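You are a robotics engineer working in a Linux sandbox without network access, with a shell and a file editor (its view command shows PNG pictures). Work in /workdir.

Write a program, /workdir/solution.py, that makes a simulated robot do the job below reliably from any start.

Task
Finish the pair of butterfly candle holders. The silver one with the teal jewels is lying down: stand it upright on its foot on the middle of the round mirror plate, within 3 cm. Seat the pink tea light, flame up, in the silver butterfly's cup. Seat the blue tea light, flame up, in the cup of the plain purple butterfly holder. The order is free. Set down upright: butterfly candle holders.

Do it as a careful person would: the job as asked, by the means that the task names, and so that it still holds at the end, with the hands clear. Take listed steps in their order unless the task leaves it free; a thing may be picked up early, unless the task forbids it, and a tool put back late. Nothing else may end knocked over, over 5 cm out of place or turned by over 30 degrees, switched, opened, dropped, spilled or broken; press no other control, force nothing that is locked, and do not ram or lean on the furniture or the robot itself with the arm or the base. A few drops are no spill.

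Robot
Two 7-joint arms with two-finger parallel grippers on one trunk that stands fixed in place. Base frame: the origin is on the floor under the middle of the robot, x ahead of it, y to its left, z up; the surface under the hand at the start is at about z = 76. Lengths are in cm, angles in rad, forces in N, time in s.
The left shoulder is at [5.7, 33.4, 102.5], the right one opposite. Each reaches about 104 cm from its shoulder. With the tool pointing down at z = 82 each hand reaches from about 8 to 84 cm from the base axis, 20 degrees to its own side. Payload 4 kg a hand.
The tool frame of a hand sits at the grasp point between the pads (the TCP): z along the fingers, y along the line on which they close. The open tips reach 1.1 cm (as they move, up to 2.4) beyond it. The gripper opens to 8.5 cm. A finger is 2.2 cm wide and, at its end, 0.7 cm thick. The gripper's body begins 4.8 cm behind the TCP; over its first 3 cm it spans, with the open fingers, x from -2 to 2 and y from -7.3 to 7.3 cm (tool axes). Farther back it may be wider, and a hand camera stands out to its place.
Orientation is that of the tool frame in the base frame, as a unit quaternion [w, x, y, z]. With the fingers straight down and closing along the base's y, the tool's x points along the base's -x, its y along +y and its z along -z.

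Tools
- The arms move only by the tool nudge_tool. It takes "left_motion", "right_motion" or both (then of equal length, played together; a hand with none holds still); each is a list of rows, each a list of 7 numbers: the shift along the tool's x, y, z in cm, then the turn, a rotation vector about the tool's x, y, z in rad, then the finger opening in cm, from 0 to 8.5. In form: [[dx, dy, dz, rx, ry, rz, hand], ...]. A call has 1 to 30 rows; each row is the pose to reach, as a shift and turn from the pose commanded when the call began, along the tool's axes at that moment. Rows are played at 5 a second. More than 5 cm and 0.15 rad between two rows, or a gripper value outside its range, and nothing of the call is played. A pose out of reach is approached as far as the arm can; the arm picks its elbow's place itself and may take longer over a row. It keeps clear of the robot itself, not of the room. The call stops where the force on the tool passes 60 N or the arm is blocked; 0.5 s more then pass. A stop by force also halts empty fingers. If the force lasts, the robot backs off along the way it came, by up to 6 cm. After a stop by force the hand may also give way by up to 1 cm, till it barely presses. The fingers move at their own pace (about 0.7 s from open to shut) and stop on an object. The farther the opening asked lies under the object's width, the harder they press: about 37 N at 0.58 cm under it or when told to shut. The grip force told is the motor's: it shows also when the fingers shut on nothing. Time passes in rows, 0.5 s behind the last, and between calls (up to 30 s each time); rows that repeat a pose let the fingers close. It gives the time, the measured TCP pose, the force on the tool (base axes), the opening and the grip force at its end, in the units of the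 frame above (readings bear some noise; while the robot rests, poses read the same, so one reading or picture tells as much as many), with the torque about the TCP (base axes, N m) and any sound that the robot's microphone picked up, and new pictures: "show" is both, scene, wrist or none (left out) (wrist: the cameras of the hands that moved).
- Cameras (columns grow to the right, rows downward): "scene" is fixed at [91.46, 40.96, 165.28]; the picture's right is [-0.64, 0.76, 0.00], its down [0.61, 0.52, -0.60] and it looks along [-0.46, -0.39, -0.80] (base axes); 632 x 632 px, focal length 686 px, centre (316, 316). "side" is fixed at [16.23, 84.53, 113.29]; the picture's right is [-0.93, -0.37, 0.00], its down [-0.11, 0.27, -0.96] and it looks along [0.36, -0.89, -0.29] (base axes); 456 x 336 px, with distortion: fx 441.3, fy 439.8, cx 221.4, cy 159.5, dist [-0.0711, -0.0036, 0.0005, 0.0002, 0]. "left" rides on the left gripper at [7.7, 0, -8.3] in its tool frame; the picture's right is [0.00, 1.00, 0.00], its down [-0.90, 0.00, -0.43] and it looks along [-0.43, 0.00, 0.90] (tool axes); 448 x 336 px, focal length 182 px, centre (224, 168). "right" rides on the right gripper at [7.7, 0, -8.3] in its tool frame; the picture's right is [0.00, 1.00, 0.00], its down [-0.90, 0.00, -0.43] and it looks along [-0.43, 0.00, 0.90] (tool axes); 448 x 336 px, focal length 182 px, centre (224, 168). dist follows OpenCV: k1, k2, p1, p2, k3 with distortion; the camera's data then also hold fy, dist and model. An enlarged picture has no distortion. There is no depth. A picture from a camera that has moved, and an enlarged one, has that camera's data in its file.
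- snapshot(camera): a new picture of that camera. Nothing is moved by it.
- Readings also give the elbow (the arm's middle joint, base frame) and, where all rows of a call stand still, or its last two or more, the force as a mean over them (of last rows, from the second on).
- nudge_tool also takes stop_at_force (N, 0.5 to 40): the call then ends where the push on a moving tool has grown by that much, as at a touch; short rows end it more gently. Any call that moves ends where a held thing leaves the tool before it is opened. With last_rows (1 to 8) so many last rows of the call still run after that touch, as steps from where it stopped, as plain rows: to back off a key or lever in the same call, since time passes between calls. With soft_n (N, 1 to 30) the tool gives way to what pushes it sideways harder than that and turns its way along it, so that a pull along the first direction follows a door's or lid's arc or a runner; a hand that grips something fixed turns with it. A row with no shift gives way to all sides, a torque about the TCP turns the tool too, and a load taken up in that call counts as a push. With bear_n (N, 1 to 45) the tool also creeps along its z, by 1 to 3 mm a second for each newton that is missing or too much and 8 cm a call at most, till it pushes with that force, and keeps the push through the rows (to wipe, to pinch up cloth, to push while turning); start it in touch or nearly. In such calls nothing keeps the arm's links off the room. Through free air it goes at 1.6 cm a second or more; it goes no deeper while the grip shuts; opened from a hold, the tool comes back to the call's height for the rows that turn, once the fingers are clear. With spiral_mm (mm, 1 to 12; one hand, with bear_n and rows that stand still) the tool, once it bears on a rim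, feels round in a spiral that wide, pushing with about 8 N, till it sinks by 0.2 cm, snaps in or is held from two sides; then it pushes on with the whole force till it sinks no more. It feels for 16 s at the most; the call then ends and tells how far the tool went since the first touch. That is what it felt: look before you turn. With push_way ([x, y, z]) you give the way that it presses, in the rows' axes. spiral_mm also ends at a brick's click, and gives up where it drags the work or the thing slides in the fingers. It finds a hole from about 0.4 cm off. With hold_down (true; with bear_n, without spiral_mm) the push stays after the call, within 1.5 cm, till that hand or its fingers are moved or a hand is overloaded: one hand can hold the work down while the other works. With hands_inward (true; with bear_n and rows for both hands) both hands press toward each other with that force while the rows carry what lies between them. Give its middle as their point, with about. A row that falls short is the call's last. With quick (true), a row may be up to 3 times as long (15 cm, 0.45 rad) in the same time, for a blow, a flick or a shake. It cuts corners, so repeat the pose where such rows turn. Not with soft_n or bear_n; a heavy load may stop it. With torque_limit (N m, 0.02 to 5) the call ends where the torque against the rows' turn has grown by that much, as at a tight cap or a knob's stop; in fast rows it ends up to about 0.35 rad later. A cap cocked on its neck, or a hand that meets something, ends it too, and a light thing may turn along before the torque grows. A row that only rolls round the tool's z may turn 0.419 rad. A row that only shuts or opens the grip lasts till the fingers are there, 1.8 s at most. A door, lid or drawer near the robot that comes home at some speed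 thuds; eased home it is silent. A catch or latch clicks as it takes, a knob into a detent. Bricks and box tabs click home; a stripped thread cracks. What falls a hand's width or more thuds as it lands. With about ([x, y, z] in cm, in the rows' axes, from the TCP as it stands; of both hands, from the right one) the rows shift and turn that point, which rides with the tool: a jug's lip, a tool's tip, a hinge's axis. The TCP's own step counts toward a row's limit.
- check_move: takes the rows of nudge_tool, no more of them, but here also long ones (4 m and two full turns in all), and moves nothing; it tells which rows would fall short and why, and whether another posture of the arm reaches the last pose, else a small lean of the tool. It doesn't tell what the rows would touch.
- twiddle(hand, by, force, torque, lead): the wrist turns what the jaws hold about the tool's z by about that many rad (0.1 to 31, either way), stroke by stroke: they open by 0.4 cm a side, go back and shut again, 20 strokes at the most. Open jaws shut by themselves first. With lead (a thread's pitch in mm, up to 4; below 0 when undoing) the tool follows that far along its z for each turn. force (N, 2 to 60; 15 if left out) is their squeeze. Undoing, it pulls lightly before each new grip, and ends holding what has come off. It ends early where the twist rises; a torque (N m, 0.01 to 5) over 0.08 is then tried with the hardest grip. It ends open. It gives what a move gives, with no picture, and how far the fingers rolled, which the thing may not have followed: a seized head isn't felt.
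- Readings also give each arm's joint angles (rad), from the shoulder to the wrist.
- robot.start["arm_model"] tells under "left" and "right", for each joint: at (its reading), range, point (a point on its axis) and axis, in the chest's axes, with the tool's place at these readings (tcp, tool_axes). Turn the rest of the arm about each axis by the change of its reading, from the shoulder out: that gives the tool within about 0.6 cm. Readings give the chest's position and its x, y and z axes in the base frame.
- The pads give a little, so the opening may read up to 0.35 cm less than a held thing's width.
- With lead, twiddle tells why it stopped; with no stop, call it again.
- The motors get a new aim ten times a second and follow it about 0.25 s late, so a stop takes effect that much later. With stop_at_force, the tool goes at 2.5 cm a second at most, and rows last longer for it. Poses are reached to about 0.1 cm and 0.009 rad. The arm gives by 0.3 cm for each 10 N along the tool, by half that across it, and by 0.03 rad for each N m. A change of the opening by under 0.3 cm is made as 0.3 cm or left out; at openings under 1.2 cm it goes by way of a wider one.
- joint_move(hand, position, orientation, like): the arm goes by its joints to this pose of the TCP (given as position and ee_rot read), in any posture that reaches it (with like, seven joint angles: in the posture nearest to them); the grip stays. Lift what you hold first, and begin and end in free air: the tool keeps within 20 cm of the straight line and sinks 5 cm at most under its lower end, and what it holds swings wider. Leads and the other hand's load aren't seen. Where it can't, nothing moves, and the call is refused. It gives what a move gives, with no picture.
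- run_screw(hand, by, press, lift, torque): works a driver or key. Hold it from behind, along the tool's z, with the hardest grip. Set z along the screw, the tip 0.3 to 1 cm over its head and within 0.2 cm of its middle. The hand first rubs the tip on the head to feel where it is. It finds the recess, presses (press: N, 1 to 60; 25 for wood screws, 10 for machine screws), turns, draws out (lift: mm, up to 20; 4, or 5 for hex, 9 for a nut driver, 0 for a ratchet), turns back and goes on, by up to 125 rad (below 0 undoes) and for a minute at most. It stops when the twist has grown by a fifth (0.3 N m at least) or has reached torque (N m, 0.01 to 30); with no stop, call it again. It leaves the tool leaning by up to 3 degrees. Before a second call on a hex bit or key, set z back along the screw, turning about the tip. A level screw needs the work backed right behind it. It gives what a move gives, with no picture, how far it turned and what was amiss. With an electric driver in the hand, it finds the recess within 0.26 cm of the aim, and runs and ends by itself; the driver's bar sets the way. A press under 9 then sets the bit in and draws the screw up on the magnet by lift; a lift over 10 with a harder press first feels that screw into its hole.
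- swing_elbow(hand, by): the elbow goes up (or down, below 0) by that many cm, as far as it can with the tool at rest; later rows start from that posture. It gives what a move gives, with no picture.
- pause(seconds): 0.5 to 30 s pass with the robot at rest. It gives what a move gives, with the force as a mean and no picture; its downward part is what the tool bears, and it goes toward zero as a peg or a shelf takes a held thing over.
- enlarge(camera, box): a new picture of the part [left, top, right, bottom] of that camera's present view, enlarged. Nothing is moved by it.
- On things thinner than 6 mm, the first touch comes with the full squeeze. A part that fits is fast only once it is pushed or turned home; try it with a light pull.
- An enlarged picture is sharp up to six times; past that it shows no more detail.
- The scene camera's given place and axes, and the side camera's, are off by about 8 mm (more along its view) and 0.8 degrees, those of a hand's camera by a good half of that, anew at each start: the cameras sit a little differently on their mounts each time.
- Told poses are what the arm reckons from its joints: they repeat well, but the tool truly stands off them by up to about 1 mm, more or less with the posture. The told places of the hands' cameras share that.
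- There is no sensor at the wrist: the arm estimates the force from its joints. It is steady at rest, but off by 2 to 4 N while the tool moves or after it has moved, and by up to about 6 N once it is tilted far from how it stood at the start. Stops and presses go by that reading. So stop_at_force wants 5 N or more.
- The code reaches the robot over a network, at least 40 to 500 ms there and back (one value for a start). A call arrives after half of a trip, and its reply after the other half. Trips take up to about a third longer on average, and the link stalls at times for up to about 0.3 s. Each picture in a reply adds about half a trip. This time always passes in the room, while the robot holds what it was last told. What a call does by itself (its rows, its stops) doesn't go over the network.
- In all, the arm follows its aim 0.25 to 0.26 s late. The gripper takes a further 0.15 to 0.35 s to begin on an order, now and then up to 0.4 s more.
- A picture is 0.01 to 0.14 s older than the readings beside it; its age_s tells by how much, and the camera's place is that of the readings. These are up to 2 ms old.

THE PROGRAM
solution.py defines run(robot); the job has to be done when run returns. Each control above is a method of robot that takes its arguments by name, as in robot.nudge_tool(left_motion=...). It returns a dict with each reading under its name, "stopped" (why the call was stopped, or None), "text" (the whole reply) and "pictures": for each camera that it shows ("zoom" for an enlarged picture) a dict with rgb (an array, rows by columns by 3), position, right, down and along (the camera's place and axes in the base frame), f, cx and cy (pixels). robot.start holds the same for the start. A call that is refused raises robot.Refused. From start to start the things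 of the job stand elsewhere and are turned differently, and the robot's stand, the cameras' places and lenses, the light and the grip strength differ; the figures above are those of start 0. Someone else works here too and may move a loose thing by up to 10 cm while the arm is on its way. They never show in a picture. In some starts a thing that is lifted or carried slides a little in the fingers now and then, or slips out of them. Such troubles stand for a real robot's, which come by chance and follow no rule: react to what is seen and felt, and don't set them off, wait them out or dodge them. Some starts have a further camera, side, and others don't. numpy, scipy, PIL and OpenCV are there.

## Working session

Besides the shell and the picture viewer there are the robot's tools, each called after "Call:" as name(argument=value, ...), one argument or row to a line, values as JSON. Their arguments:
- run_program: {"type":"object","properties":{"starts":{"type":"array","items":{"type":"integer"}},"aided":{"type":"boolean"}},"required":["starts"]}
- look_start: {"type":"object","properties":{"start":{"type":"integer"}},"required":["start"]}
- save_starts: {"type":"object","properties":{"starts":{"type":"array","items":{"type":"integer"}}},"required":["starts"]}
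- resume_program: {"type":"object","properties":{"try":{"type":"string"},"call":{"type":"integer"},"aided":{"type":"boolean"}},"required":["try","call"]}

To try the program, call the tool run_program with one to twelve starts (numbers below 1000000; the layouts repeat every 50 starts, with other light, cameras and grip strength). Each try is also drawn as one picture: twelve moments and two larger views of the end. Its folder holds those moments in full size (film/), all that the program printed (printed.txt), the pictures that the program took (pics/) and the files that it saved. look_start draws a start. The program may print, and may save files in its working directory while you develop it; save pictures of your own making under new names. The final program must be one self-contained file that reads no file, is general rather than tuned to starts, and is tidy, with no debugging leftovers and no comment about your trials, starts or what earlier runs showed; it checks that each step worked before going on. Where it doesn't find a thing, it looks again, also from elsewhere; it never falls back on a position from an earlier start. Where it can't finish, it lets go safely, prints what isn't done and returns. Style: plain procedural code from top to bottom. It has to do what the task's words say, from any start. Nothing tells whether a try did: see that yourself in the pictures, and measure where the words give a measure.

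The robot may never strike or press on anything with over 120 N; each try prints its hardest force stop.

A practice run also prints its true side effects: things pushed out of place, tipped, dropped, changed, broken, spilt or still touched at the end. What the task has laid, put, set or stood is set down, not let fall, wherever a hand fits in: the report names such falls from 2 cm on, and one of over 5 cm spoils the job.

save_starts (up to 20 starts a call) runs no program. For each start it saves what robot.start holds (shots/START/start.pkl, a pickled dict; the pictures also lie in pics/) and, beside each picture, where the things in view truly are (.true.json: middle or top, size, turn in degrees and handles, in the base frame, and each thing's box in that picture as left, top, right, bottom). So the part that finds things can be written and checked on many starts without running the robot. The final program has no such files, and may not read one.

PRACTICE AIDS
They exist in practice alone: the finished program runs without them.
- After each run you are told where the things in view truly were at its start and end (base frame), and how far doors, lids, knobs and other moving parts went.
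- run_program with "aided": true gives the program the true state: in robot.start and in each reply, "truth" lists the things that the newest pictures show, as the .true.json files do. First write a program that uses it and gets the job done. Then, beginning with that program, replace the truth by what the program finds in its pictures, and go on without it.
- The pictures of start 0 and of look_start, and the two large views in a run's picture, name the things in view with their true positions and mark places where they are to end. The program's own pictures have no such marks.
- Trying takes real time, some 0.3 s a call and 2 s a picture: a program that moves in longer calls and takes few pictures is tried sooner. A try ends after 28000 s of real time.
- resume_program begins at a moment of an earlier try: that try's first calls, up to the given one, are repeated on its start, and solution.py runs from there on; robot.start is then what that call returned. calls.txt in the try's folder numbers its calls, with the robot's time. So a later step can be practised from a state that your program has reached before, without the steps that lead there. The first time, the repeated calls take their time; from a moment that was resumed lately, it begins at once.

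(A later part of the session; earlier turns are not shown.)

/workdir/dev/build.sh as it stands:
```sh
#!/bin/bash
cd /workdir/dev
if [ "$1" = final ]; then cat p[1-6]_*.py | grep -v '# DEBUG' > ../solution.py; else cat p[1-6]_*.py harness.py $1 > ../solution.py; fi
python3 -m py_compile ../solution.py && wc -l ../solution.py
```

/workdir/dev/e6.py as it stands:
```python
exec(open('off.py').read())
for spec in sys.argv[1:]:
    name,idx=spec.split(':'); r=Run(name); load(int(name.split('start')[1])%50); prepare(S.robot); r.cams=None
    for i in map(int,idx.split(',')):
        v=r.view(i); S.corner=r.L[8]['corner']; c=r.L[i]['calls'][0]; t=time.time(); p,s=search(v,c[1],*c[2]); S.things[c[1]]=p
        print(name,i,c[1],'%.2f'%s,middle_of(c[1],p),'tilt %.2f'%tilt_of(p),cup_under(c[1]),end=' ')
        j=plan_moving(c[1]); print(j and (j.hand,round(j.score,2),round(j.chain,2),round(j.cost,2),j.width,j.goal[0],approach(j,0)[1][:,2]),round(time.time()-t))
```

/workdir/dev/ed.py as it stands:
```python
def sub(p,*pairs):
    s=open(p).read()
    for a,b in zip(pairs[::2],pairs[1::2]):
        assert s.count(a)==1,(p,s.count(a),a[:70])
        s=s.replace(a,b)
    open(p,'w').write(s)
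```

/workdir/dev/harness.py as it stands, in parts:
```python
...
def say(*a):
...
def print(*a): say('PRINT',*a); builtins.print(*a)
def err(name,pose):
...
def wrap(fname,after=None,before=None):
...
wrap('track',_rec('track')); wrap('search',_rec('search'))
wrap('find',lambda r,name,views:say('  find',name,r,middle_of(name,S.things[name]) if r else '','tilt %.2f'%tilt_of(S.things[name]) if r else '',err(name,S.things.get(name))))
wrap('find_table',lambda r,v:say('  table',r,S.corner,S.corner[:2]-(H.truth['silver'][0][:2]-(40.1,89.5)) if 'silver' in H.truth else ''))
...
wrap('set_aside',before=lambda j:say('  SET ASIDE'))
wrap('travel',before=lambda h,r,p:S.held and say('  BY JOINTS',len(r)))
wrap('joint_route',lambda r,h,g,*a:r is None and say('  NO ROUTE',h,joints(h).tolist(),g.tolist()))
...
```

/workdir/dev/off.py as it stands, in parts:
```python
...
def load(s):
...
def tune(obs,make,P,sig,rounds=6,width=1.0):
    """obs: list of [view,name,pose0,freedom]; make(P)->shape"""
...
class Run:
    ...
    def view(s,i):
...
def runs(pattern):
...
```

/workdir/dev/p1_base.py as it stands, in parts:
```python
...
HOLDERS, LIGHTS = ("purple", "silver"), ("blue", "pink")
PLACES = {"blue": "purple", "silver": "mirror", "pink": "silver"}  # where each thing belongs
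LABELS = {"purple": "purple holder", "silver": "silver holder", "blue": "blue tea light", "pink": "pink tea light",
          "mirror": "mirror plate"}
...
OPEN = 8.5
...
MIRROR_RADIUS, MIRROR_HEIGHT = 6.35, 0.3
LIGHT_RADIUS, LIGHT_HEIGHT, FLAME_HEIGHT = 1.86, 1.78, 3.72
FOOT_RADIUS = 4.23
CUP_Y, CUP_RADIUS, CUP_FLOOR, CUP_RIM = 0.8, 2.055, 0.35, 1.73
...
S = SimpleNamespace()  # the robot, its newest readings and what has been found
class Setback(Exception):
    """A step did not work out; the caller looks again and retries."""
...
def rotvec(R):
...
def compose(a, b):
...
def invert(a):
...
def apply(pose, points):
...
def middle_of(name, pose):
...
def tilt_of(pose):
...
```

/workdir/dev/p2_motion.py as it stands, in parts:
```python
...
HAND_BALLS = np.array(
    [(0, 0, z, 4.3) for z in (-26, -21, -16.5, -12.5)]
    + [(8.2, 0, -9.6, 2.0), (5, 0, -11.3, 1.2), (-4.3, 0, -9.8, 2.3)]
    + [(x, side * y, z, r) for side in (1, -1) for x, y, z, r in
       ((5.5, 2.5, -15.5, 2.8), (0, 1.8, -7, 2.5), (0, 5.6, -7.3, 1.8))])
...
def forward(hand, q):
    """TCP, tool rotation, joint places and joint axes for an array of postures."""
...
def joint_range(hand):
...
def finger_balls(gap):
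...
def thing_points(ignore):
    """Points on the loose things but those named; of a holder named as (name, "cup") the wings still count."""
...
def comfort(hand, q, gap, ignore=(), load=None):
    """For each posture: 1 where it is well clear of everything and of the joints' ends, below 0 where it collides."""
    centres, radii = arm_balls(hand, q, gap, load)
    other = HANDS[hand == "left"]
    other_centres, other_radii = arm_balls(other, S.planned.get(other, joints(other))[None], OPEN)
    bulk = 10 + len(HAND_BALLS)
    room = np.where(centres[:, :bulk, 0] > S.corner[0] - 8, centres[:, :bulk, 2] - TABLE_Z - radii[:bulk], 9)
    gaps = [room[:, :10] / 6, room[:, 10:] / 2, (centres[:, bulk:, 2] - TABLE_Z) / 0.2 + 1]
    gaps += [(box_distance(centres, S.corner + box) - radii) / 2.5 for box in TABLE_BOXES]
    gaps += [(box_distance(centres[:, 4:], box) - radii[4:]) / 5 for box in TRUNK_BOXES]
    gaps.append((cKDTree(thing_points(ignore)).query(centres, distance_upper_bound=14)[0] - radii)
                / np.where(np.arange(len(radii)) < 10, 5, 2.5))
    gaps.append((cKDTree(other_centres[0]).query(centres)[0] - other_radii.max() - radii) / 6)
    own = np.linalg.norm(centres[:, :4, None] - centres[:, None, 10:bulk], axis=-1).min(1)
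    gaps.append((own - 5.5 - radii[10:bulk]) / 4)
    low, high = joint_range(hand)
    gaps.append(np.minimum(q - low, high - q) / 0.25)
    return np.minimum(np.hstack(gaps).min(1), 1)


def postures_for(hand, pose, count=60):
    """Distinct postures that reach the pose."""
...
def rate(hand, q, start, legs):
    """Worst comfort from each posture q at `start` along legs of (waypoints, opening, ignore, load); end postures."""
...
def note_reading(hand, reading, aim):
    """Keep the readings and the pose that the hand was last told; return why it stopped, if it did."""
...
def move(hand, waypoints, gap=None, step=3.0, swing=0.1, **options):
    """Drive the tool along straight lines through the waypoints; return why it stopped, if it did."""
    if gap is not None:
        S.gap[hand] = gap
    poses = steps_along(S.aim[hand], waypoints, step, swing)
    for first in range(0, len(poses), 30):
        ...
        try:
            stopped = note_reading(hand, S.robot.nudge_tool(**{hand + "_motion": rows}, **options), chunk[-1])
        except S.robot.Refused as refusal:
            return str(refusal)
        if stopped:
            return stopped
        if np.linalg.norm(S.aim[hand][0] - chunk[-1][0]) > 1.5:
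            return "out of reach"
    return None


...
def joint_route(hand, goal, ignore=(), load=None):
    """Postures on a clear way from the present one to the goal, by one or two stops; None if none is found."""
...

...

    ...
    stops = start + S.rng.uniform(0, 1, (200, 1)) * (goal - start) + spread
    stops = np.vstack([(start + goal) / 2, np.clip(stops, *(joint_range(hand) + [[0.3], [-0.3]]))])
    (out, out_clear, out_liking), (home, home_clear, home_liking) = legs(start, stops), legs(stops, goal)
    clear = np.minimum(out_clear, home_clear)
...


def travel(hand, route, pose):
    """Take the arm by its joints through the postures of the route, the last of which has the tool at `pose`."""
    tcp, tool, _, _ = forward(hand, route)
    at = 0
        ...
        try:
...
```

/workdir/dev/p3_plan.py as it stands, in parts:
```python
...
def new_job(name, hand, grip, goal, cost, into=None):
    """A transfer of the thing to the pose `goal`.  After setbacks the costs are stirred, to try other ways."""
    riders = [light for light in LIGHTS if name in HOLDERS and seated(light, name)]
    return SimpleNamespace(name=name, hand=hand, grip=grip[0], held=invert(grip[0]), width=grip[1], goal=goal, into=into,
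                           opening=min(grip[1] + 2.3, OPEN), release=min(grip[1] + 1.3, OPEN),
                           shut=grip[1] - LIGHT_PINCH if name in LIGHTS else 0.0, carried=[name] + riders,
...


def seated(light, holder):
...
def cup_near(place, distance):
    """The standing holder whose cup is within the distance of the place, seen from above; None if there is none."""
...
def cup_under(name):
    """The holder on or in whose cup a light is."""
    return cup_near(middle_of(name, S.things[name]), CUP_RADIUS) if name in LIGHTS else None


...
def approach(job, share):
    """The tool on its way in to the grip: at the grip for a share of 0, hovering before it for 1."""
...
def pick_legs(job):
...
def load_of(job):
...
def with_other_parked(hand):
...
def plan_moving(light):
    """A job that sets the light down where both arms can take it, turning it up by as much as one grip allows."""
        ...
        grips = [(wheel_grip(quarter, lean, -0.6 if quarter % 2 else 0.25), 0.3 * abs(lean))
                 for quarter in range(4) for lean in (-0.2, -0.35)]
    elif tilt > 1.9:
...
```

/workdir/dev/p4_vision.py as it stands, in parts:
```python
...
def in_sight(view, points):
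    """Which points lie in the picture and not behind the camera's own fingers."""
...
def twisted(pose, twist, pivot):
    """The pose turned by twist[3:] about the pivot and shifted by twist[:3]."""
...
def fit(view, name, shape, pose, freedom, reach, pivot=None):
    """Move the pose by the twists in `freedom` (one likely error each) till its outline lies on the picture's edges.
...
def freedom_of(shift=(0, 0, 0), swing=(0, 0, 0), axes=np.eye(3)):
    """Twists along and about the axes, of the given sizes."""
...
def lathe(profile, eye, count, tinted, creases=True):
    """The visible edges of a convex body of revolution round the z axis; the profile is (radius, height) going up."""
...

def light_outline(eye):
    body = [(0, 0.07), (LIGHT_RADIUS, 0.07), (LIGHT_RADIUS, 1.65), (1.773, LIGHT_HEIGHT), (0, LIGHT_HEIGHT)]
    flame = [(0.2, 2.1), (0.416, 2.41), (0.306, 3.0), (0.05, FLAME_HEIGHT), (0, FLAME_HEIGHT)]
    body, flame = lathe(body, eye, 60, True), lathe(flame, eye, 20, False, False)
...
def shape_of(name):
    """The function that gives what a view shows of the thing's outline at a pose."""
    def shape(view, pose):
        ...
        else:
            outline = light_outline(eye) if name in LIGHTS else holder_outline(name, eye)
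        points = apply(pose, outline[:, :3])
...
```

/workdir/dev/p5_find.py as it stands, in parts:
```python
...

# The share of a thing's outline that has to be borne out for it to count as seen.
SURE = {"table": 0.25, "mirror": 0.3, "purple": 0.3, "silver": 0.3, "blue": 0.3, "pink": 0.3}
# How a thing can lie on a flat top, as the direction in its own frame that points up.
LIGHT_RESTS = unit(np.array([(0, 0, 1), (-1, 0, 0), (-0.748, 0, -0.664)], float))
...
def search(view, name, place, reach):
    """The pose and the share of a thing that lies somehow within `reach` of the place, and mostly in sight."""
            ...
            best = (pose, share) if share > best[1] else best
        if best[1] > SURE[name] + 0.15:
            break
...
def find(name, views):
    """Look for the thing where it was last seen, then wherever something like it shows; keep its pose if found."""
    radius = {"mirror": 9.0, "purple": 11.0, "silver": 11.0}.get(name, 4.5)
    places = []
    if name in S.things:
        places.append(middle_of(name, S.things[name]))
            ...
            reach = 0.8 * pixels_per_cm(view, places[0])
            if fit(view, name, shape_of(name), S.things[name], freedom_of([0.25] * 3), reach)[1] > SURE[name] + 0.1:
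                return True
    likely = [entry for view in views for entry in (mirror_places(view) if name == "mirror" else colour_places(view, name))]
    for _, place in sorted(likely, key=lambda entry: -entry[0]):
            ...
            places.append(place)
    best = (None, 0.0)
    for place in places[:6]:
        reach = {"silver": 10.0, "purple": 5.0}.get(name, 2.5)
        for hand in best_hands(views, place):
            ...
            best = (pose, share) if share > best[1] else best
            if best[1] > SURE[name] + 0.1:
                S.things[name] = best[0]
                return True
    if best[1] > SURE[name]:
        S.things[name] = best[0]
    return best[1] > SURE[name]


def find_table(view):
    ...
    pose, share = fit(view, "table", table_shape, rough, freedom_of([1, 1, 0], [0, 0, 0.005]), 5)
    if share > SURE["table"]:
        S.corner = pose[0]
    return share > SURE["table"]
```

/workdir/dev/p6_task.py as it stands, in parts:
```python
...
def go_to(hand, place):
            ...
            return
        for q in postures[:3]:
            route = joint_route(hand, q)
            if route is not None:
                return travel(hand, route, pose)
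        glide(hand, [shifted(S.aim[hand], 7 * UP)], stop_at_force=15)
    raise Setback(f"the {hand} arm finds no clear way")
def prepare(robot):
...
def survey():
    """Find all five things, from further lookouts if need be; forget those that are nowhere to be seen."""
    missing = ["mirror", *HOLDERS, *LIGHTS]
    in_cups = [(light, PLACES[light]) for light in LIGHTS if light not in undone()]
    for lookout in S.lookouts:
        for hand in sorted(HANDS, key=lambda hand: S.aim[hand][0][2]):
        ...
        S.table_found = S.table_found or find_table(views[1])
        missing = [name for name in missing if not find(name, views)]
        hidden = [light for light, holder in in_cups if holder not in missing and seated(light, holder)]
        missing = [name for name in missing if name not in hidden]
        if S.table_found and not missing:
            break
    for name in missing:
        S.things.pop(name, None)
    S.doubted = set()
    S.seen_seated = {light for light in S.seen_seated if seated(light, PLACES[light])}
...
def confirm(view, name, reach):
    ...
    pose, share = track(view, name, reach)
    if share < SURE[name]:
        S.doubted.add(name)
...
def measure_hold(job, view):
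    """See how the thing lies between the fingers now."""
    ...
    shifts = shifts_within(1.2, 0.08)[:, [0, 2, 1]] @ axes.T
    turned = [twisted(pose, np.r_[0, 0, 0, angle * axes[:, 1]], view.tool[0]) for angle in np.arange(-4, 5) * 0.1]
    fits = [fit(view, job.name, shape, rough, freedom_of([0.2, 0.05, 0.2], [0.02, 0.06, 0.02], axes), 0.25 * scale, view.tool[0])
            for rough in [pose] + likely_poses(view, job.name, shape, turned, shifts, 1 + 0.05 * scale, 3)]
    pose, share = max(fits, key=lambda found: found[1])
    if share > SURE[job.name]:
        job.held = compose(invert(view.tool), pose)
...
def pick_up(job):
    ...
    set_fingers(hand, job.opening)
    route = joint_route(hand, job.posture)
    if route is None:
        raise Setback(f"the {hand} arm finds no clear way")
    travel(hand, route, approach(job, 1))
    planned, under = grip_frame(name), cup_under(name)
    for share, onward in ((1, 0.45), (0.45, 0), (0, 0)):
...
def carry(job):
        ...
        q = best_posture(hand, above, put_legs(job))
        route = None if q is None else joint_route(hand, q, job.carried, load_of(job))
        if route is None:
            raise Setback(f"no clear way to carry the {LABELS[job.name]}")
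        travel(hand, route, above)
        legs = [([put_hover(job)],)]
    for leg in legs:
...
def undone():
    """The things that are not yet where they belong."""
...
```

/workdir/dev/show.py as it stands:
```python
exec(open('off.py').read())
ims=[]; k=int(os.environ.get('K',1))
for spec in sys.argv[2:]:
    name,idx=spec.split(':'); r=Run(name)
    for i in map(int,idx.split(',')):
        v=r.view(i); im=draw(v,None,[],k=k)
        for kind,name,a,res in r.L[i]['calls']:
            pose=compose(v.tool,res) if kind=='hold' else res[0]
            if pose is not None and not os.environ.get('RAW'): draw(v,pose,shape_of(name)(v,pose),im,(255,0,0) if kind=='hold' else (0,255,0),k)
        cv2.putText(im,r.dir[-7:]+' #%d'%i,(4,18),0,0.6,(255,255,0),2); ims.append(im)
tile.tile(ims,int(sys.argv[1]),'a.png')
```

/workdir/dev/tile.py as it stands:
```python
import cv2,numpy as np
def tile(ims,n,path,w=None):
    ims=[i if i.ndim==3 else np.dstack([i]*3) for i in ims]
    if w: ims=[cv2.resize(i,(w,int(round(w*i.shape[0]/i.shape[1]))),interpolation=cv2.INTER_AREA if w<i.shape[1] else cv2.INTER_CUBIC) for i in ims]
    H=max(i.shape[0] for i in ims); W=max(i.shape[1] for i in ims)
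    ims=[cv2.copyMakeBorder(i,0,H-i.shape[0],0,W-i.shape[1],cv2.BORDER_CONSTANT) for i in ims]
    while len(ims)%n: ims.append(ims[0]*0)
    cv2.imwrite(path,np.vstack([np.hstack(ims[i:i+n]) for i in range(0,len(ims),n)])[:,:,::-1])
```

```bash
cd /workdir/dev; grep -E 'purple' ../runs/018_start17/log.txt | cut -c1-130; sed -n '/JOB silver/,/JOB pink/p' ../runs/018_start6/log.txt | cut -c1-140 | tail -22; python3 - <<'EOF'
exec(open('off.py').read())
load(6)
q=np.array([[0.649, 1.192, 1.009, 0.583, -0.71, 0.07, -1.698],[0.676, 1.263, 0.669, 0.48, -1.249, -0.522, -1.736]])
t,R,pl,ax=forward('left',q); print(t,R[:,:,2],pl[:,3]); print(joint_range('left'))
EOF
python3 show.py 3 018_start17:41,42,43,71 018_start6:44,45
```

```text
  10     search purple r #5 share 0.46 err [ 0.11  0.08 -0.06] 0.2deg
  10   find purple True [ 44.49 -32.27  80.79] tilt 0.00 err [ 0.11  0.08 -0.06] 0.2deg
 117   find purple True [ 44.49 -32.27  80.79] tilt 0.00 err [ 0.11  0.08 -0.06] 0.2deg
 117 JOB blue right into purple score 0.84 chain 1.00 cost 0.00 goal [ 46.47 -31.54  76.34] 110 cpu 33
 181   find purple True [ 44.49 -32.27  80.79] tilt 0.00 err [ 0.11  0.08 -0.06] 0.2deg
 181 JOB blue right into purple score 1.00 chain 1.00 cost 0.09 goal [ 46.47 -31.54  76.34] -130 cpu 42
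 236     track purple r #34 share 0.59 err [ 0.    0.09 -0.06] 2.0deg
 241     track purple r #35 share 0.71 err [ 0.01  0.02 -0.04] 0.4deg
 251     track purple r #36 share 0.62 err [ 0.07  0.05 -0.04] 0.3deg
 268     search purple r #41 share 0.37 err [ 0.19  0.1  -0.07] 0.1deg
 268     search purple r #42 share 0.25 err [ 2.47  1.3  -0.04] 164.5deg BAD
 268   find purple True [ 44.47 -32.24  80.78] tilt 0.00 err [ 0.19  0.1  -0.07] 0.1deg
 359     search purple r #55 share 0.37 err [ 0.1   0.07 -0.07] 0.1deg
 359     search purple r #56 share 0.24 err [ 2.31  1.35 -0.04] 160.1deg BAD
 359   find purple True [ 44.38 -32.27  80.78] tilt 0.00 err [ 0.1   0.07 -0.07] 0.1deg
 454     search purple r #70 share 0.36 err [ 0.11  0.11 -0.07] 0.1deg
 454     search purple r #71 share 0.33 err [0.63 2.35 0.04] 48.9deg BAD
 454   find purple True [ 44.39 -32.24  80.78] tilt 0.00 err [ 0.11  0.11 -0.07] 0.1deg
 199 PRINT Setback: the left arm cannot travel: it found no way there; nothing moved
 216   find mirror True [55.18 -0.09 75.9 ] tilt 0.01 err [ 0.08 -0.29 -0.05] 0.4deg (stale)
 216   find purple True [ 40.05 -21.7   80.86] tilt 0.00 err [-0.   -0.02  0.01] 0.8deg (stale)
 216   find silver True [72.84 10.31 79.32] tilt 1.97 err [-0.06  0.01  0.11] 0.3deg
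 216   find blue True [ 41.17 -23.58  77.84] tilt 0.00 err [ 0.07 -0.08  0.29] 0.1deg
 216   find pink True [52.94 11.92 78.26] tilt 0.02 err [-0.16  0.32  1.11] 1.2deg BAD
 216 JOB silver left into None score 0.78 chain 0.78 cost 0.03 goal [55.18 -0.09 76.2 ] 15 cpu 46
 248     track silver l #41 share 0.46 err [ 0.05 -0.12  0.16] 0.6deg
 252     track silver l #42 share 0.45 err [ 0.04 -0.14  0.13] 0.3deg
 256     track silver l #43 share 0.43 err [ 0.07 -0.07  0.14] 0.4deg
 274     hold silver #44 gap 7.28 18.6 [0. 0. 0.] [0. 0. 0.] err [-0.03 -0.21 -0.08] 9.2deg BAD
 278     stop left stopped in row 7 (left hand): the force on the tool changed by as much as was asked; the c [53.56 -0.56 79.72] [-2.3, -1.
 278   let go at [ 0.02 -0.03  0.29] stopped in row 7 (left hand): the force on the tool changed by as much as was asked; the commanded pose
 283     track silver l #45 share 0.10 err [ 0.01 -0.34 -0.03] 9.7deg BAD
 292 PRINT Setback: the silver holder is not where it was
 305   find mirror True [55.18 -0.09 75.9 ] tilt 0.01 err [ 0.08 -0.29 -0.05] 0.4deg (stale)
 305   find purple True [ 40.05 -21.7   80.86] tilt 0.00 err [-0.   -0.02  0.01] 0.8deg (stale)
 305     search silver r #50 share 0.51 err [ 0.1  -0.22 -0.03] 0.5deg
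 305   find silver True [53.5  -0.1  81.12] tilt 0.01 err [ 0.1  -0.22 -0.03] 0.5deg
 305   find blue True [ 41.17 -23.58  77.84] tilt 0.00 err [ 0.07 -0.08  0.29] 0.1deg
 305   find pink True [52.94 11.92 78.26] tilt 0.02 err [-0.16  0.32  1.11] 1.2deg BAD
 305 JOB pink left into silver score 1.00 chain 0.90 cost 0.00 goal [55.61 -0.17 76.68] 29 cpu 55
[[ 99.33  -0.28 117.14]
 [ 95.64  -6.06 122.59]] [[ 0.99 -0.15 -0.03]
 [ 0.94 -0.07  0.34]] [[ 37.8    9.91 117.53]
 [ 37.79   8.36 114.84]]
[[-3.05 -2.2  -3.05  0.03 -3.05 -2.04 -3.05]
 [ 3.05  2.2   3.05  2.53  3.05  2.04  3.05]]
```

View /workdir/dev/a.png

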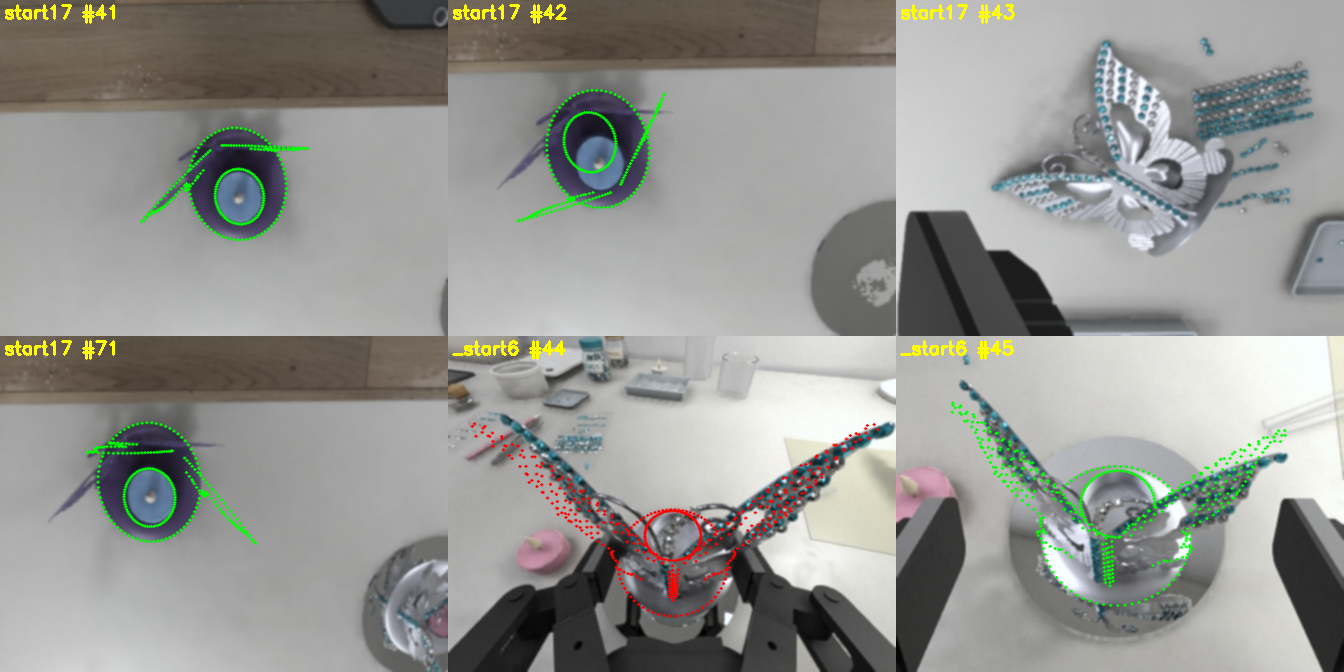

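```bash
cd /workdir/dev; cat > e7.py <<'EOF'
exec(open('off.py').read())
for r in runs('01[2-9]_*'):
    for i,e in enumerate(r.L):
        for kind,name,a,res in e['calls']:
            if kind=='hold' and name=='silver' and 'silver' in e['fresh']:
                plan=compose(e['tool'],invert(a[0])); t=e['truth']['silver']; d=compose(invert(plan),t)
                print(r.dir[-11:],i,e['gap'],d[0],np.degrees(rotvec(d[1])))
P0=[1.86,1.65,1.773,1.78,0.07,2.1,2.41,3.0,0.416,0.306,3.72]
def make(P):
    def shape(view,pose):
        eye=apply(invert(pose),view.pose[0])
        body=[(0,P[4]),(P[0],P[4]),(P[0],P[1]),(P[2],P[3]),(0,P[3])]
        flame=[(0.2,P[5]),(P[8],P[6]),(P[9],P[7]),(0.05,P[10]),(0,P[10])]
        body,flame=lathe(body,eye,60,True),lathe(flame,eye,20,False,False)
        o=np.vstack([body,flame[flame[:,2]<3.5]]); return o[in_sight(view,apply(pose,o[:,:3]))]
    return shape
for what in ('search','track','hold'):
    obs=[]
    for r in runs('01[58]_*' if what!='hold' else '018_*'):
        if r.dir.endswith('015_start17'): continue
        for i,e in enumerate(r.L):
            for kind,name,a,res in e['calls']:
                if kind==what and name in LIGHTS and name in e['fresh']:
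                    t=e['truth'][name]
                    if what=='hold':
                        v=r.view(i); obs.append([v,name,compose(v.tool,res),freedom_of([0.1,0.1,0.03],[0.02,0.02,0])]); obs[-1][2]=(np.r_[obs[-1][2][0][:2],t[0][2]+0.05],obs[-1][2][1])
                    elif t[0][2]<76.1 and res[1]>0.4 and tilt_of(t)<0.05:
                        obs.append([r.view(i),name,(np.r_[t[0][:2],76.0],np.eye(3)),freedom_of([0.2,0.2,0.03])])
    print(what,len(obs)); tune(obs[:40],make,P0,[0.1]*len(P0))
EOF
python3 e7.py
```

```text
/012_start1 42 7.36 [-0.05 -0.14 -0.02] [-2.88  0.3  -1.41]
013_start10 53 7.36 [ 0.1  -0.01 -0.04] [-1.27  0.28 -0.23]
013_start11 42 7.36 [-0.07 -0.24 -0.04] [-2.78 -0.01  2.89]
/013_start3 55 7.37 [ 0.03  0.12 -0.02] [ 0.39 -0.06 -0.04]
/013_start5 52 7.35 [-0.11  0.11  0.11] [ 0.03  0.25 -0.27]
/013_start6 66 7.35 [ 0.22 -0.03 -0.14] [-4.01 -0.13 -0.22]
/013_start8 38 7.36 [-0.02 -0.24  0.02] [-3.01  0.01  3.14]
014_start15 68 7.37 [ 0.06  0.08 -0.06] [-1.03  0.02  0.26]
014_start16 78 7.36 [-0.02  0.07  0.02] [ 0.18  0.07 -0.18]
015_start17 65 7.36 [ 0.05 -0.16  0.  ] [-2.95 -0.3   1.64]
015_start17 322 7.36 [-0.11 -1.05 -0.41] [-19.94   0.3    0.27]
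015_start18 25 7.36 [0.05 0.05 0.1 ] [-2.12  0.19 -2.38]
015_start19 39 7.36 [-0.04  0.07  0.01] [ 0.11  0.11 -0.16]
015_start20 25 7.37 [0.01 0.01 0.02] [-0.29 -0.17  0.53]
/015_start6 48 7.35 [0.17 0.12 0.08] [-0.11  0.1   0.06]
/015_start8 27 7.27 [ 0.15 -0.49  0.01] [-5.46  0.46 -7.3 ]
018_start17 49 7.36 [-0.02 -0.21 -0.05] [-3.23  0.02  1.22]
018_start21 37 7.36 [ 0.05 -0.01  0.16] [-1.12  0.02  0.11]
018_start22 36 7.35 [0.02 0.2  0.06] [ 0.06  0.15 -0.09]
/018_start6 44 7.28 [-0.08 -0.27 -0.04] [-4.08  0.61 -8.24]
search 22
P [1.896, 1.634, 1.9, 1.653, 0.137, 2.1, 2.439, 3.014, 0.429, 0.316, 3.789] 
sd [0.002, 0.042, 0.002, 0.041, 0.044, 0.1, 0.042, 0.07, 0.0, 0.017, 0.059] share [0.67 0.72 0.79]
track 69
P [1.904, 1.545, 1.806, 1.665, -0.032, 2.1, 2.31, 2.988, 0.429, 0.284, 3.61] 
sd [0.002, 0.016, 0.002, 0.016, 0.018, 0.1, 0.016, 0.03, 0.002, 0.008, 0.017] share [0.47 0.57 0.65]
hold 18
P [1.858, 1.615, 1.764, 1.735, 0.03, 1.865, 2.375, 3.043, 0.413, 0.281, 3.673] 
sd [0.005, 0.019, 0.004, 0.018, 0.022, 0.024, 0.02, 0.049, 0.003, 0.014, 0.023] share [0.45 0.53 0.61]
```

```bash
cd /workdir/dev; python3 - <<'EOF'
from ed import sub
sub('p1_base.py','''LIGHT_RADIUS, LIGHT_HEIGHT, FLAME_HEIGHT = 1.86, 1.78, 3.72
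''','''LIGHT_RADIUS, HELD_RADIUS, LIGHT_HEIGHT, FLAME_HEIGHT = 1.89, 1.86, 1.78, 3.72  # the shell gives a little in the grip
''')
sub('p4_vision.py','''def light_outline(eye):
    body = [(0, 0.07), (LIGHT_RADIUS, 0.07), (LIGHT_RADIUS, 1.65), (1.773, LIGHT_HEIGHT), (0, LIGHT_HEIGHT)]
''','''def light_outline(name, eye):
    radius = HELD_RADIUS if name == S.held else LIGHT_RADIUS
    body = [(0, 0.07), (radius, 0.07), (radius, 1.65), (radius - 0.087, LIGHT_HEIGHT), (0, LIGHT_HEIGHT)]
''','light_outline(eye) if','light_outline(name, eye) if')
sub('p6_task.py',
'''    turned = [twisted(pose, np.r_[0, 0, 0, angle * axes[:, 1]], view.tool[0]) for angle in np.arange(-4, 5) * 0.1]
    fits = [fit(view, job.name, shape, rough, freedom_of([0.2, 0.05, 0.2], [0.02, 0.06, 0.02], axes), 0.25 * scale, view.tool[0])
''','''    skews, give = (np.arange(-3, 4) * 0.07, 0.04) if job.name in HOLDERS else ([0], 0.02)
    turned = [twisted(pose, np.r_[0, 0, 0, pitch * axes[:, 1] + skew * pose[1][:, 2]], view.tool[0])
              for pitch in np.arange(-5, 6) * 0.08 for skew in skews]
    fits = [fit(view, job.name, shape, rough, freedom_of([0.2, 0.05, 0.2], [give, 0.06, give], axes), 0.25 * scale, view.tool[0])
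''',
'''    """Find all five things, from further lookouts if need be; forget those that are nowhere to be seen."""
    missing = ["mirror", *HOLDERS, *LIGHTS]
''','''    """Find all five things, from further lookouts while one is not plainly seen; forget those that are seen nowhere."""
    wanted = dict.fromkeys(["mirror", *HOLDERS, *LIGHTS], 0.0)
''',
'''        missing = [name for name in missing if not find(name, views)]
        hidden = [light for light, holder in in_cups if holder not in missing and seated(light, holder)]
        missing = [name for name in missing if name not in hidden]
        if S.table_found and not missing:
            break
    for name in missing:
        S.things.pop(name, None)
''','''        for name in list(wanted):
            pose, share = find(name, views)
            if share > max(SURE, wanted[name]):
                S.things[name], wanted[name] = pose, share
            hidden = name in in_cups and PLACES[name] not in wanted and seated(name, PLACES[name])
            if share > PLAIN or hidden:
                del wanted[name]
        if S.table_found and not wanted:
            break
    for name, share in wanted.items():
        if share == 0 and not (name in in_cups and wanted.get(PLACES[name])):
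            S.things.pop(name, None)
''',
'''    in_cups = [(light, PLACES[light]) for light in LIGHTS if light not in undone()]
''','''    in_cups = [light for light in LIGHTS if light not in undone()]
''',
'    if share < SURE[name]:','    if share < SURE:','    if share > SURE[job.name]:','    if share > SURE:',
'''        for q in postures[:3]:
            route = joint_route(hand, q)
            if route is not None:
                return travel(hand, route, pose)
''','''        if any(travel(hand, q, pose) for q in postures[:3]):
            return
''',
'''    route = joint_route(hand, job.posture)
    if route is None:
        raise Setback(f"the {hand} arm finds no clear way")
    travel(hand, route, approach(job, 1))
''','''    if not travel(hand, job.posture, approach(job, 1)):
        raise Setback(f"the {hand} arm finds no clear way")
''',
'''        route = None if q is None else joint_route(hand, q, job.carried, load_of(job))
        if route is None:
            raise Setback(f"no clear way to carry the {LABELS[job.name]}")
        travel(hand, route, above)
''','''        if q is None or not travel(hand, q, above, job.carried, load_of(job)):
            raise Setback(f"no clear way to carry the {LABELS[job.name]}")
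''')
sub('p2_motion.py',
'''def travel(hand, route, pose):
    """Take the arm by its joints through the postures of the route, the last of which has the tool at `pose`."""
''','''def drive(hand, route, pose):
    """Take the arm through the postures of the route, the last of which has the tool at `pose`; False if it declines."""
''',
'''        except S.robot.Refused as refusal:
            raise Setback(f"the {hand} arm cannot travel: {refusal}") from None
        if note_reading(hand, reading, aim):
            raise Setback(f"the {hand} arm stopped: {reading['stopped']}")
        at = to
''','''        except S.robot.Refused:
            return False
        if note_reading(hand, reading, aim):
            raise Setback(f"the {hand} arm stopped: {reading['stopped']}")
        at = to
    return True


def travel(hand, goal, pose, ignore=(), load=None):
    """Take the arm by its joints to the posture `goal`, which has the tool at `pose`; whether a way was found."""
    for _ in range(4):
        route = joint_route(hand, goal, ignore, load)
        if route is None or drive(hand, route, pose):
            return route is not None
    return False
''',
'''    stops = np.vstack([(start + goal) / 2, np.clip(stops, *(joint_range(hand) + [[0.3], [-0.3]]))])
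''','''    low, high = joint_range(hand)
    stops = np.vstack([(start + goal) / 2, np.clip(stops, low + (0.3, 0.3, 0.3, 0.7, 0.3, 0.3, 0.3), high - 0.3)])
''')
sub('p5_find.py',
'''# The share of a thing's outline that has to be borne out for it to count as seen.
SURE = {"table": 0.25, "mirror": 0.3, "purple": 0.3, "silver": 0.3, "blue": 0.3, "pink": 0.3}
''','''SURE, PLAIN = 0.3, 0.4  # so much of its outline has to be borne out for a thing to count as seen, and as plainly seen
''',
'best[1] > SURE[name] + 0.15','best[1] > PLAIN + 0.05',
'''    """Look for the thing where it was last seen, then wherever something like it shows; keep its pose if found."""
    radius = {"mirror": 9.0, "purple": 11.0, "silver": 11.0}.get(name, 4.5)
    places = []
''','''    """Look for the thing where it was last seen, then wherever something like it shows; its likeliest pose and its share."""
    radius = {"mirror": 9.0, "purple": 11.0, "silver": 11.0}.get(name, 4.5)
    places, best = [], (None, 0.0)
''',
'''            if fit(view, name, shape_of(name), S.things[name], freedom_of([0.25] * 3), reach)[1] > SURE[name] + 0.1:
                return True
''','''            share = fit(view, name, shape_of(name), S.things[name], freedom_of([0.25] * 3), reach)[1]
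            share += 0.06 * (name not in LIGHTS)
            best = (S.things[name], share) if share > best[1] else best
            if best[1] > PLAIN:
                return best
''',
'''    best = (None, 0.0)
    for place in places[:6]:
''','''    for place in places[:6]:
''',
'''            if best[1] > SURE[name] + 0.1:
                S.things[name] = best[0]
                return True
    if best[1] > SURE[name]:
        S.things[name] = best[0]
    return best[1] > SURE[name]
''','''            if best[1] > PLAIN:
                return best
    return best
''',
'''    if share > SURE["table"]:
        S.corner = pose[0]
    return share > SURE["table"]
''','''    found = share > 0.25
    if found:
        S.corner = pose[0]
    return found
''')
sub('harness.py',
'''wrap('find',lambda r,name,views:say('  find',name,r,middle_of(name,S.things[name]) if r else '','tilt %.2f'%tilt_of(S.things[name]) if r else '',err(name,S.things.get(name))))''',
'''wrap('find',lambda r,name,views:say('  find',name,'True' if r[1]>PLAIN else 'weak' if r[1]>SURE else 'False','%.2f'%r[1],*((middle_of(name,r[0]),'tilt %.2f'%tilt_of(r[0]),err(name,r[0])) if r[0] else ())))''',
'''wrap('travel',before=lambda h,r,p:S.held and say('  BY JOINTS',len(r)))''','''wrap('drive',before=lambda h,r,p:S.held and say('  BY JOINTS',len(r)))''')
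EOF
sed -i 's/|False|/|False|weak|REFUSED|/' lv.sh; grep -n 'SURE\[' p*.py; cat > e8.py <<'EOF'
exec(open('off.py').read())
for r in runs('01[2-9]_*'):
    for i,e in enumerate(r.L):
        for kind,name,a,res in e['calls']:
            if kind=='hold' and name=='silver' and 'silver' in e['fresh']:
                v=r.view(i); job=SimpleNamespace(name=name,hand='left',held=invert(a[0]),width=a[1]); S.reading={'left_finger_gap':a[1],'left_grip_force':20}
                t=time.time(); measure_hold(job,v); d=compose(invert(S.things[name]),e['truth'][name])
                print(r.dir[-11:],i,d[0],np.degrees(rotvec(d[1])),'%.2f'%fit(v,name,shape_of(name),S.things[name],freedom_of([0.01]*3),4)[1],'%.1fs'%(time.time()-t))
EOF
python3 e8.py
```

```text
/012_start1 42 [-0.08 -0.04 -0.06] [ 0.01  0.77 -0.09] 0.47 2.2s
013_start10 53 [ 0.09 -0.08 -0.12] [-0.85  0.62 -0.17] 0.43 1.3s
013_start11 42 [ 0.09 -0.13 -0.12] [-0.34 -1.17 -0.05] 0.42 1.3s
/013_start3 55 [ 0.05 -0.01 -0.08] [ 0.52 -0.1  -0.25] 0.42 1.1s
/013_start5 52 [-0.1  -0.03  0.07] [ 0.14  0.25 -0.13] 0.46 1.3s
/013_start6 66 [ 0.28  0.06 -0.05] [ 0.6  -0.21 -0.35] 0.47 1.2s
/013_start8 38 [ 0.13 -0.01 -0.03] [-0.05 -1.   -0.57] 0.41 1.3s
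014_start15 68 [ 0.05 -0.03 -0.06] [ 0.24 -0.16  0.23] 0.42 1.1s
014_start16 78 [ 0.04  0.09 -0.05] [ 0.83 -0.19 -0.26] 0.34 1.3s
015_start17 65 [ 0.1  -0.03 -0.01] [-0.05 -0.41  0.38] 0.37 1.2s
015_start17 322 [-0.07 -0.08 -0.04] [-0.2   0.34 -0.22] 0.39 1.2s
015_start18 25 [-0.08  0.11  0.05] [ 0.19  1.23 -0.1 ] 0.41 1.1s
015_start19 39 [-0.03  0.01  0.01] [ 0.44  0.07 -0.18] 0.38 1.2s
015_start20 25 [ 0.05 -0.06  0.03] [ 0.14 -0.08  0.55] 0.36 1.1s
/015_start6 48 [0.25 0.07 0.05] [ 0.26 -0.05 -0.24] 0.45 1.2s
/015_start8 27 [-0.19 -0.13 -0.03] [-1.35  3.18  0.31] 0.41 1.5s
018_start17 49 [ 0.03 -0.02 -0.03] [ 0.27 -0.18 -0.44] 0.37 1.3s
018_start21 37 [ 0.03 -0.13  0.08] [-1.28  0.15 -0.11] 0.45 1.2s
018_start22 36 [ 0.01  0.09 -0.02] [0.04 0.49 0.29] 0.43 1.6s
/018_start6 44 [-0.42 -0.17 -0.01] [-1.55  3.22 -0.18] 0.38 1.5s
```

```bash
cd /workdir/dev; python3 - <<'EOF'
from ed import sub
sub('p6_task.py',
'''    skews, give = (np.arange(-3, 4) * 0.07, 0.04) if job.name in HOLDERS else ([0], 0.02)
''','''    skews, swing = [0], freedom_of(swing=(0.02, 0.06, 0.02), axes=axes)
    if job.name in HOLDERS:
        skews, swing = np.arange(-3, 4) * 0.07, freedom_of(swing=(0.06, 0.008, 0.06), axes=pose[1])
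    freedom = np.vstack([freedom_of((0.2, 0.05, 0.2), axes=axes), swing])
''','freedom_of([0.2, 0.05, 0.2], [give, 0.06, give], axes)','freedom')
EOF
python3 e8.py | cut -c1-80; python3 e6.py 014_start12:43,65
```

```text
/012_start1 42 [-0.08 -0.04 -0.06] [ 0.04  0.75 -0.1 ] 0.47 1.1s
013_start10 53 [ 0.1  -0.08 -0.12] [-0.85  0.59 -0.2 ] 0.43 1.1s
013_start11 42 [ 0.08 -0.13 -0.12] [-0.34 -1.11 -0.  ] 0.41 1.1s
/013_start3 55 [ 0.05 -0.01 -0.08] [ 0.52 -0.09 -0.23] 0.42 1.1s
/013_start5 52 [-0.1  -0.03  0.07] [ 0.14  0.25 -0.12] 0.46 1.2s
/013_start6 66 [ 0.28  0.06 -0.05] [ 0.6  -0.21 -0.35] 0.47 1.1s
/013_start8 38 [ 0.12 -0.01 -0.03] [-0.05 -0.92 -0.49] 0.41 1.1s
014_start15 68 [ 0.04 -0.03 -0.07] [ 0.24 -0.11  0.31] 0.42 1.1s
014_start16 78 [ 0.04  0.09 -0.06] [ 0.82 -0.16 -0.2 ] 0.34 1.1s
015_start17 65 [ 0.1  -0.03 -0.01] [-0.05 -0.38  0.38] 0.37 1.1s
015_start17 322 [-0.07 -0.08 -0.04] [-0.2   0.34 -0.23] 0.39 1.1s
015_start18 25 [-0.07  0.11  0.06] [ 0.26  1.16 -0.15] 0.40 1.1s
015_start19 39 [-0.03  0.03 -0.04] [ 0.42  0.1  -0.17] 0.38 1.1s
015_start20 25 [ 0.05 -0.06  0.03] [ 0.14 -0.1   0.53] 0.37 1.1s
/015_start6 48 [0.25 0.07 0.05] [ 0.26 -0.05 -0.24] 0.45 1.1s
/015_start8 27 [-0.17 -0.12 -0.03] [-1.3  3.   0.1] 0.41 1.1s
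018_start17 49 [ 0.02 -0.01 -0.03] [ 0.27 -0.14 -0.36] 0.36 1.1s
018_start21 37 [ 0.03 -0.13  0.08] [-1.27  0.14 -0.12] 0.45 1.1s
018_start22 36 [ 0.02  0.09 -0.02] [0.05 0.47 0.29] 0.43 1.1s
/018_start6 44 [-0.25 -0.26  0.22] [-1.11  2.12 -1.2 ] 0.29 1.0s
014_start12 43 blue 0.39 [ 50.94 -46.27  78.17] tilt 1.57 purple None 1
014_start12 65 blue 0.42 [ 51.3  -45.79  78.15] tilt 1.57 purple None 1
```

```bash
cd /workdir/dev; grep -n -A16 '^def measure_hold' p6_task.py; python3 - <<'EOF'
from ed import sub
sub('p6_task.py',
'''    skews, swing = [0], freedom_of(swing=(0.02, 0.06, 0.02), axes=axes)
    if job.name in HOLDERS:
        skews, swing = np.arange(-3, 4) * 0.07, freedom_of(swing=(0.06, 0.008, 0.06), axes=pose[1])
    freedom = np.vstack([freedom_of((0.2, 0.05, 0.2), axes=axes), swing])
''','''    skews, give = (np.arange(-3, 4) * 0.07, 0.04) if job.name in HOLDERS else ([0], 0.02)
    freedom = freedom_of([0.2, 0.05, 0.2], [give, 0.06, give], axes)
''')
EOF
cat > e9.py <<'EOF'
exec(open('off.py').read())
r=Run('014_start12'); load(12); prepare(S.robot); r.cams=None
v=r.view(43); S.corner=r.L[8]['corner']; c=r.L[43]['calls'][0]; p,s=search(v,c[1],*c[2]); S.things[c[1]]=p
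print('axis in holder',S.things['purple'][1].T@p[1][:,2],'middle',apply(invert(S.things['purple']),middle_of('blue',p)))
old=choose
def choose(jobs):
    print(len(jobs)); seen=set()
    for j in jobs:
        k=(j.hand,j.grip[1].round(2).tobytes())
        if k in seen: continue
        seen.add(k); with_other_parked(j.hand); q=postures_for(j.hand,approach(j,1))
        sc=rate(j.hand,q,approach(j,1),pick_legs(j))[0].max(initial=-9)
        balls=np.vstack([HAND_BALLS,finger_balls(j.opening)]); c=apply(approach(j,0),balls[:,:3]); d=cKDTree(thing_points(pick_legs(j)[0][2])).query(c)[0]-balls[:,3]
        print(j.hand,j.width,len(q),'%.2f'%sc,'gap %.2f'%d.min(),balls[d.argmin()],'x,z in holder',S.things['purple'][1].T@approach(j,0)[1][:,0],S.things['purple'][1].T@approach(j,0)[1][:,2])
plan_moving('blue')
EOF
python3 e9.py
```

```text
100:def measure_hold(job, view):
101-    """See how the thing lies between the fingers now."""
102-    check_hold(job)
103-    pose, axes = compose(view.tool, job.held), view.tool[1]
104-    shape, scale = shape_of(job.name), pixels_per_cm(view, view.tool[0])
105-    shifts = shifts_within(1.2, 0.08)[:, [0, 2, 1]] @ axes.T
106-    skews, swing = [0], freedom_of(swing=(0.02, 0.06, 0.02), axes=axes)
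107-    if job.name in HOLDERS:
108-        skews, swing = np.arange(-3, 4) * 0.07, freedom_of(swing=(0.06, 0.008, 0.06), axes=pose[1])
109-    freedom = np.vstack([freedom_of((0.2, 0.05, 0.2), axes=axes), swing])
110-    turned = [twisted(pose, np.r_[0, 0, 0, pitch * axes[:, 1] + skew * pose[1][:, 2]], view.tool[0])
111-              for pitch in np.arange(-5, 6) * 0.08 for skew in skews]
112-    fits = [fit(view, job.name, shape, rough, freedom, 0.25 * scale, view.tool[0])
113-            for rough in [pose] + likely_poses(view, job.name, shape, turned, shifts, 1 + 0.05 * scale, 3)]
114-    pose, share = max(fits, key=lambda found: found[1])
115-    if share > SURE:
116-        job.held = compose(invert(view.tool), pose)
axis in holder [0.88 0.47 0.  ] middle [0.33 1.02 2.2 ]
96
left 3.72 0 -9.00 gap -0.98 [ 0.    4.01 -2.    1.5 ] x,z in holder [ 0.86  0.47 -0.19] [-0.17 -0.09 -0.98]
left 3.72 0 -9.00 gap -1.11 [ 0.    4.01 -2.    1.5 ] x,z in holder [ 0.83  0.45 -0.34] [-0.3  -0.16 -0.94]
left 1.78 0 -9.00 gap -1.18 [ 0.   -5.12 -4.    1.7 ] x,z in holder [-0.46  0.86 -0.2 ] [ 0.1  -0.17 -0.98]
left 1.78 0 -9.00 gap -0.69 [ 0.   -5.12 -4.    1.7 ] x,z in holder [-0.45  0.83 -0.34] [ 0.17 -0.3  -0.94]
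right 3.72 24 -0.41 gap -0.98 [ 0.    4.01 -2.    1.5 ] x,z in holder [ 0.86  0.47 -0.19] [-0.17 -0.09 -0.98]
right 3.72 25 -0.45 gap -1.11 [ 0.    4.01 -2.    1.5 ] x,z in holder [ 0.83  0.45 -0.34] [-0.3  -0.16 -0.94]
right 1.78 24 -0.47 gap -1.18 [ 0.   -5.12 -4.    1.7 ] x,z in holder [-0.46  0.86 -0.2 ] [ 0.1  -0.17 -0.98]
right 1.78 22 -0.28 gap -0.69 [ 0.   -5.12 -4.    1.7 ] x,z in holder [-0.45  0.83 -0.34] [ 0.17 -0.3  -0.94]
```

```bash
cd /workdir/dev; python3 - <<'EOF'
from ed import sub
sub('p3_plan.py','''    riders = [light for light in LIGHTS if name in HOLDERS and seated(light, name)]
''','''    riders = [light for light in LIGHTS if name in HOLDERS and seated(light, name)]
    spare = 1.3 if cup_under(name) else 2.3
''','min(grip[1] + 2.3, OPEN)','min(grip[1] + spare, OPEN)',
'for quarter in range(4) for lean in (-0.2, -0.35)]','for quarter in range(4) for lean in (-0.2, -0.4, -0.6, -0.8)]',
'''    return cup_near(middle_of(name, S.things[name]), CUP_RADIUS) if name in LIGHTS else None
''','''    return cup_near(middle_of(name, S.things[name]), CUP_RADIUS) if name in LIGHTS and name in S.things else None
''')
EOF
python3 e9.py | grep right; python3 e6.py 014_start12:43,65,82,91,101
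```

```text
right 3.72 24 -0.45 gap -1.12 [ 0.    3.51 -2.    1.5 ] x,z in holder [ 0.86  0.47 -0.19] [-0.17 -0.09 -0.98]
right 3.72 28 -0.44 gap -1.02 [ 0.    3.51 -2.    1.5 ] x,z in holder [ 0.81  0.44 -0.39] [-0.34 -0.18 -0.92]
right 3.72 24 -0.44 gap -1.06 [ 0.    3.51 -2.    1.5 ] x,z in holder [ 0.73  0.39 -0.56] [-0.49 -0.26 -0.83]
right 3.72 28 -0.45 gap -1.13 [ 0.    3.51 -2.    1.5 ] x,z in holder [ 0.62  0.33 -0.71] [-0.63 -0.34 -0.7 ]
right 1.78 24 -0.40 gap -1.00 [ 0.   -4.82 -4.    1.7 ] x,z in holder [-0.46  0.86 -0.2 ] [ 0.1  -0.17 -0.98]
right 1.78 19 -0.11 gap -0.27 [ 0.   -4.82 -4.    1.7 ] x,z in holder [-0.44  0.81 -0.39] [ 0.19 -0.34 -0.92]
right 1.78 17 0.12 gap 0.56 [ 0.   -4.82 -4.    1.7 ] x,z in holder [-0.39  0.73 -0.56] [ 0.27 -0.49 -0.83]
right 1.78 0 -9.00 gap 1.55 [ 0.   -4.82 -4.    1.7 ] x,z in holder [-0.33  0.62 -0.72] [ 0.34 -0.63 -0.7 ]
014_start12 43 blue 0.39 [ 50.94 -46.27  78.17] tilt 1.57 purple None 2
014_start12 65 blue 0.42 [ 51.3  -45.79  78.15] tilt 1.57 purple None 2
014_start12 82 blue 0.42 [ 50.72 -45.96  78.26] tilt 1.57 purple None 2
014_start12 91 blue 0.44 [ 50.65 -45.85  78.25] tilt 1.57 purple None 2
014_start12 101 blue 0.44 [ 50.48 -45.88  78.21] tilt 1.57 purple None 2
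```

```bash
cd /workdir/dev; ./build.sh
```

```text
1543 ../solution.py
```

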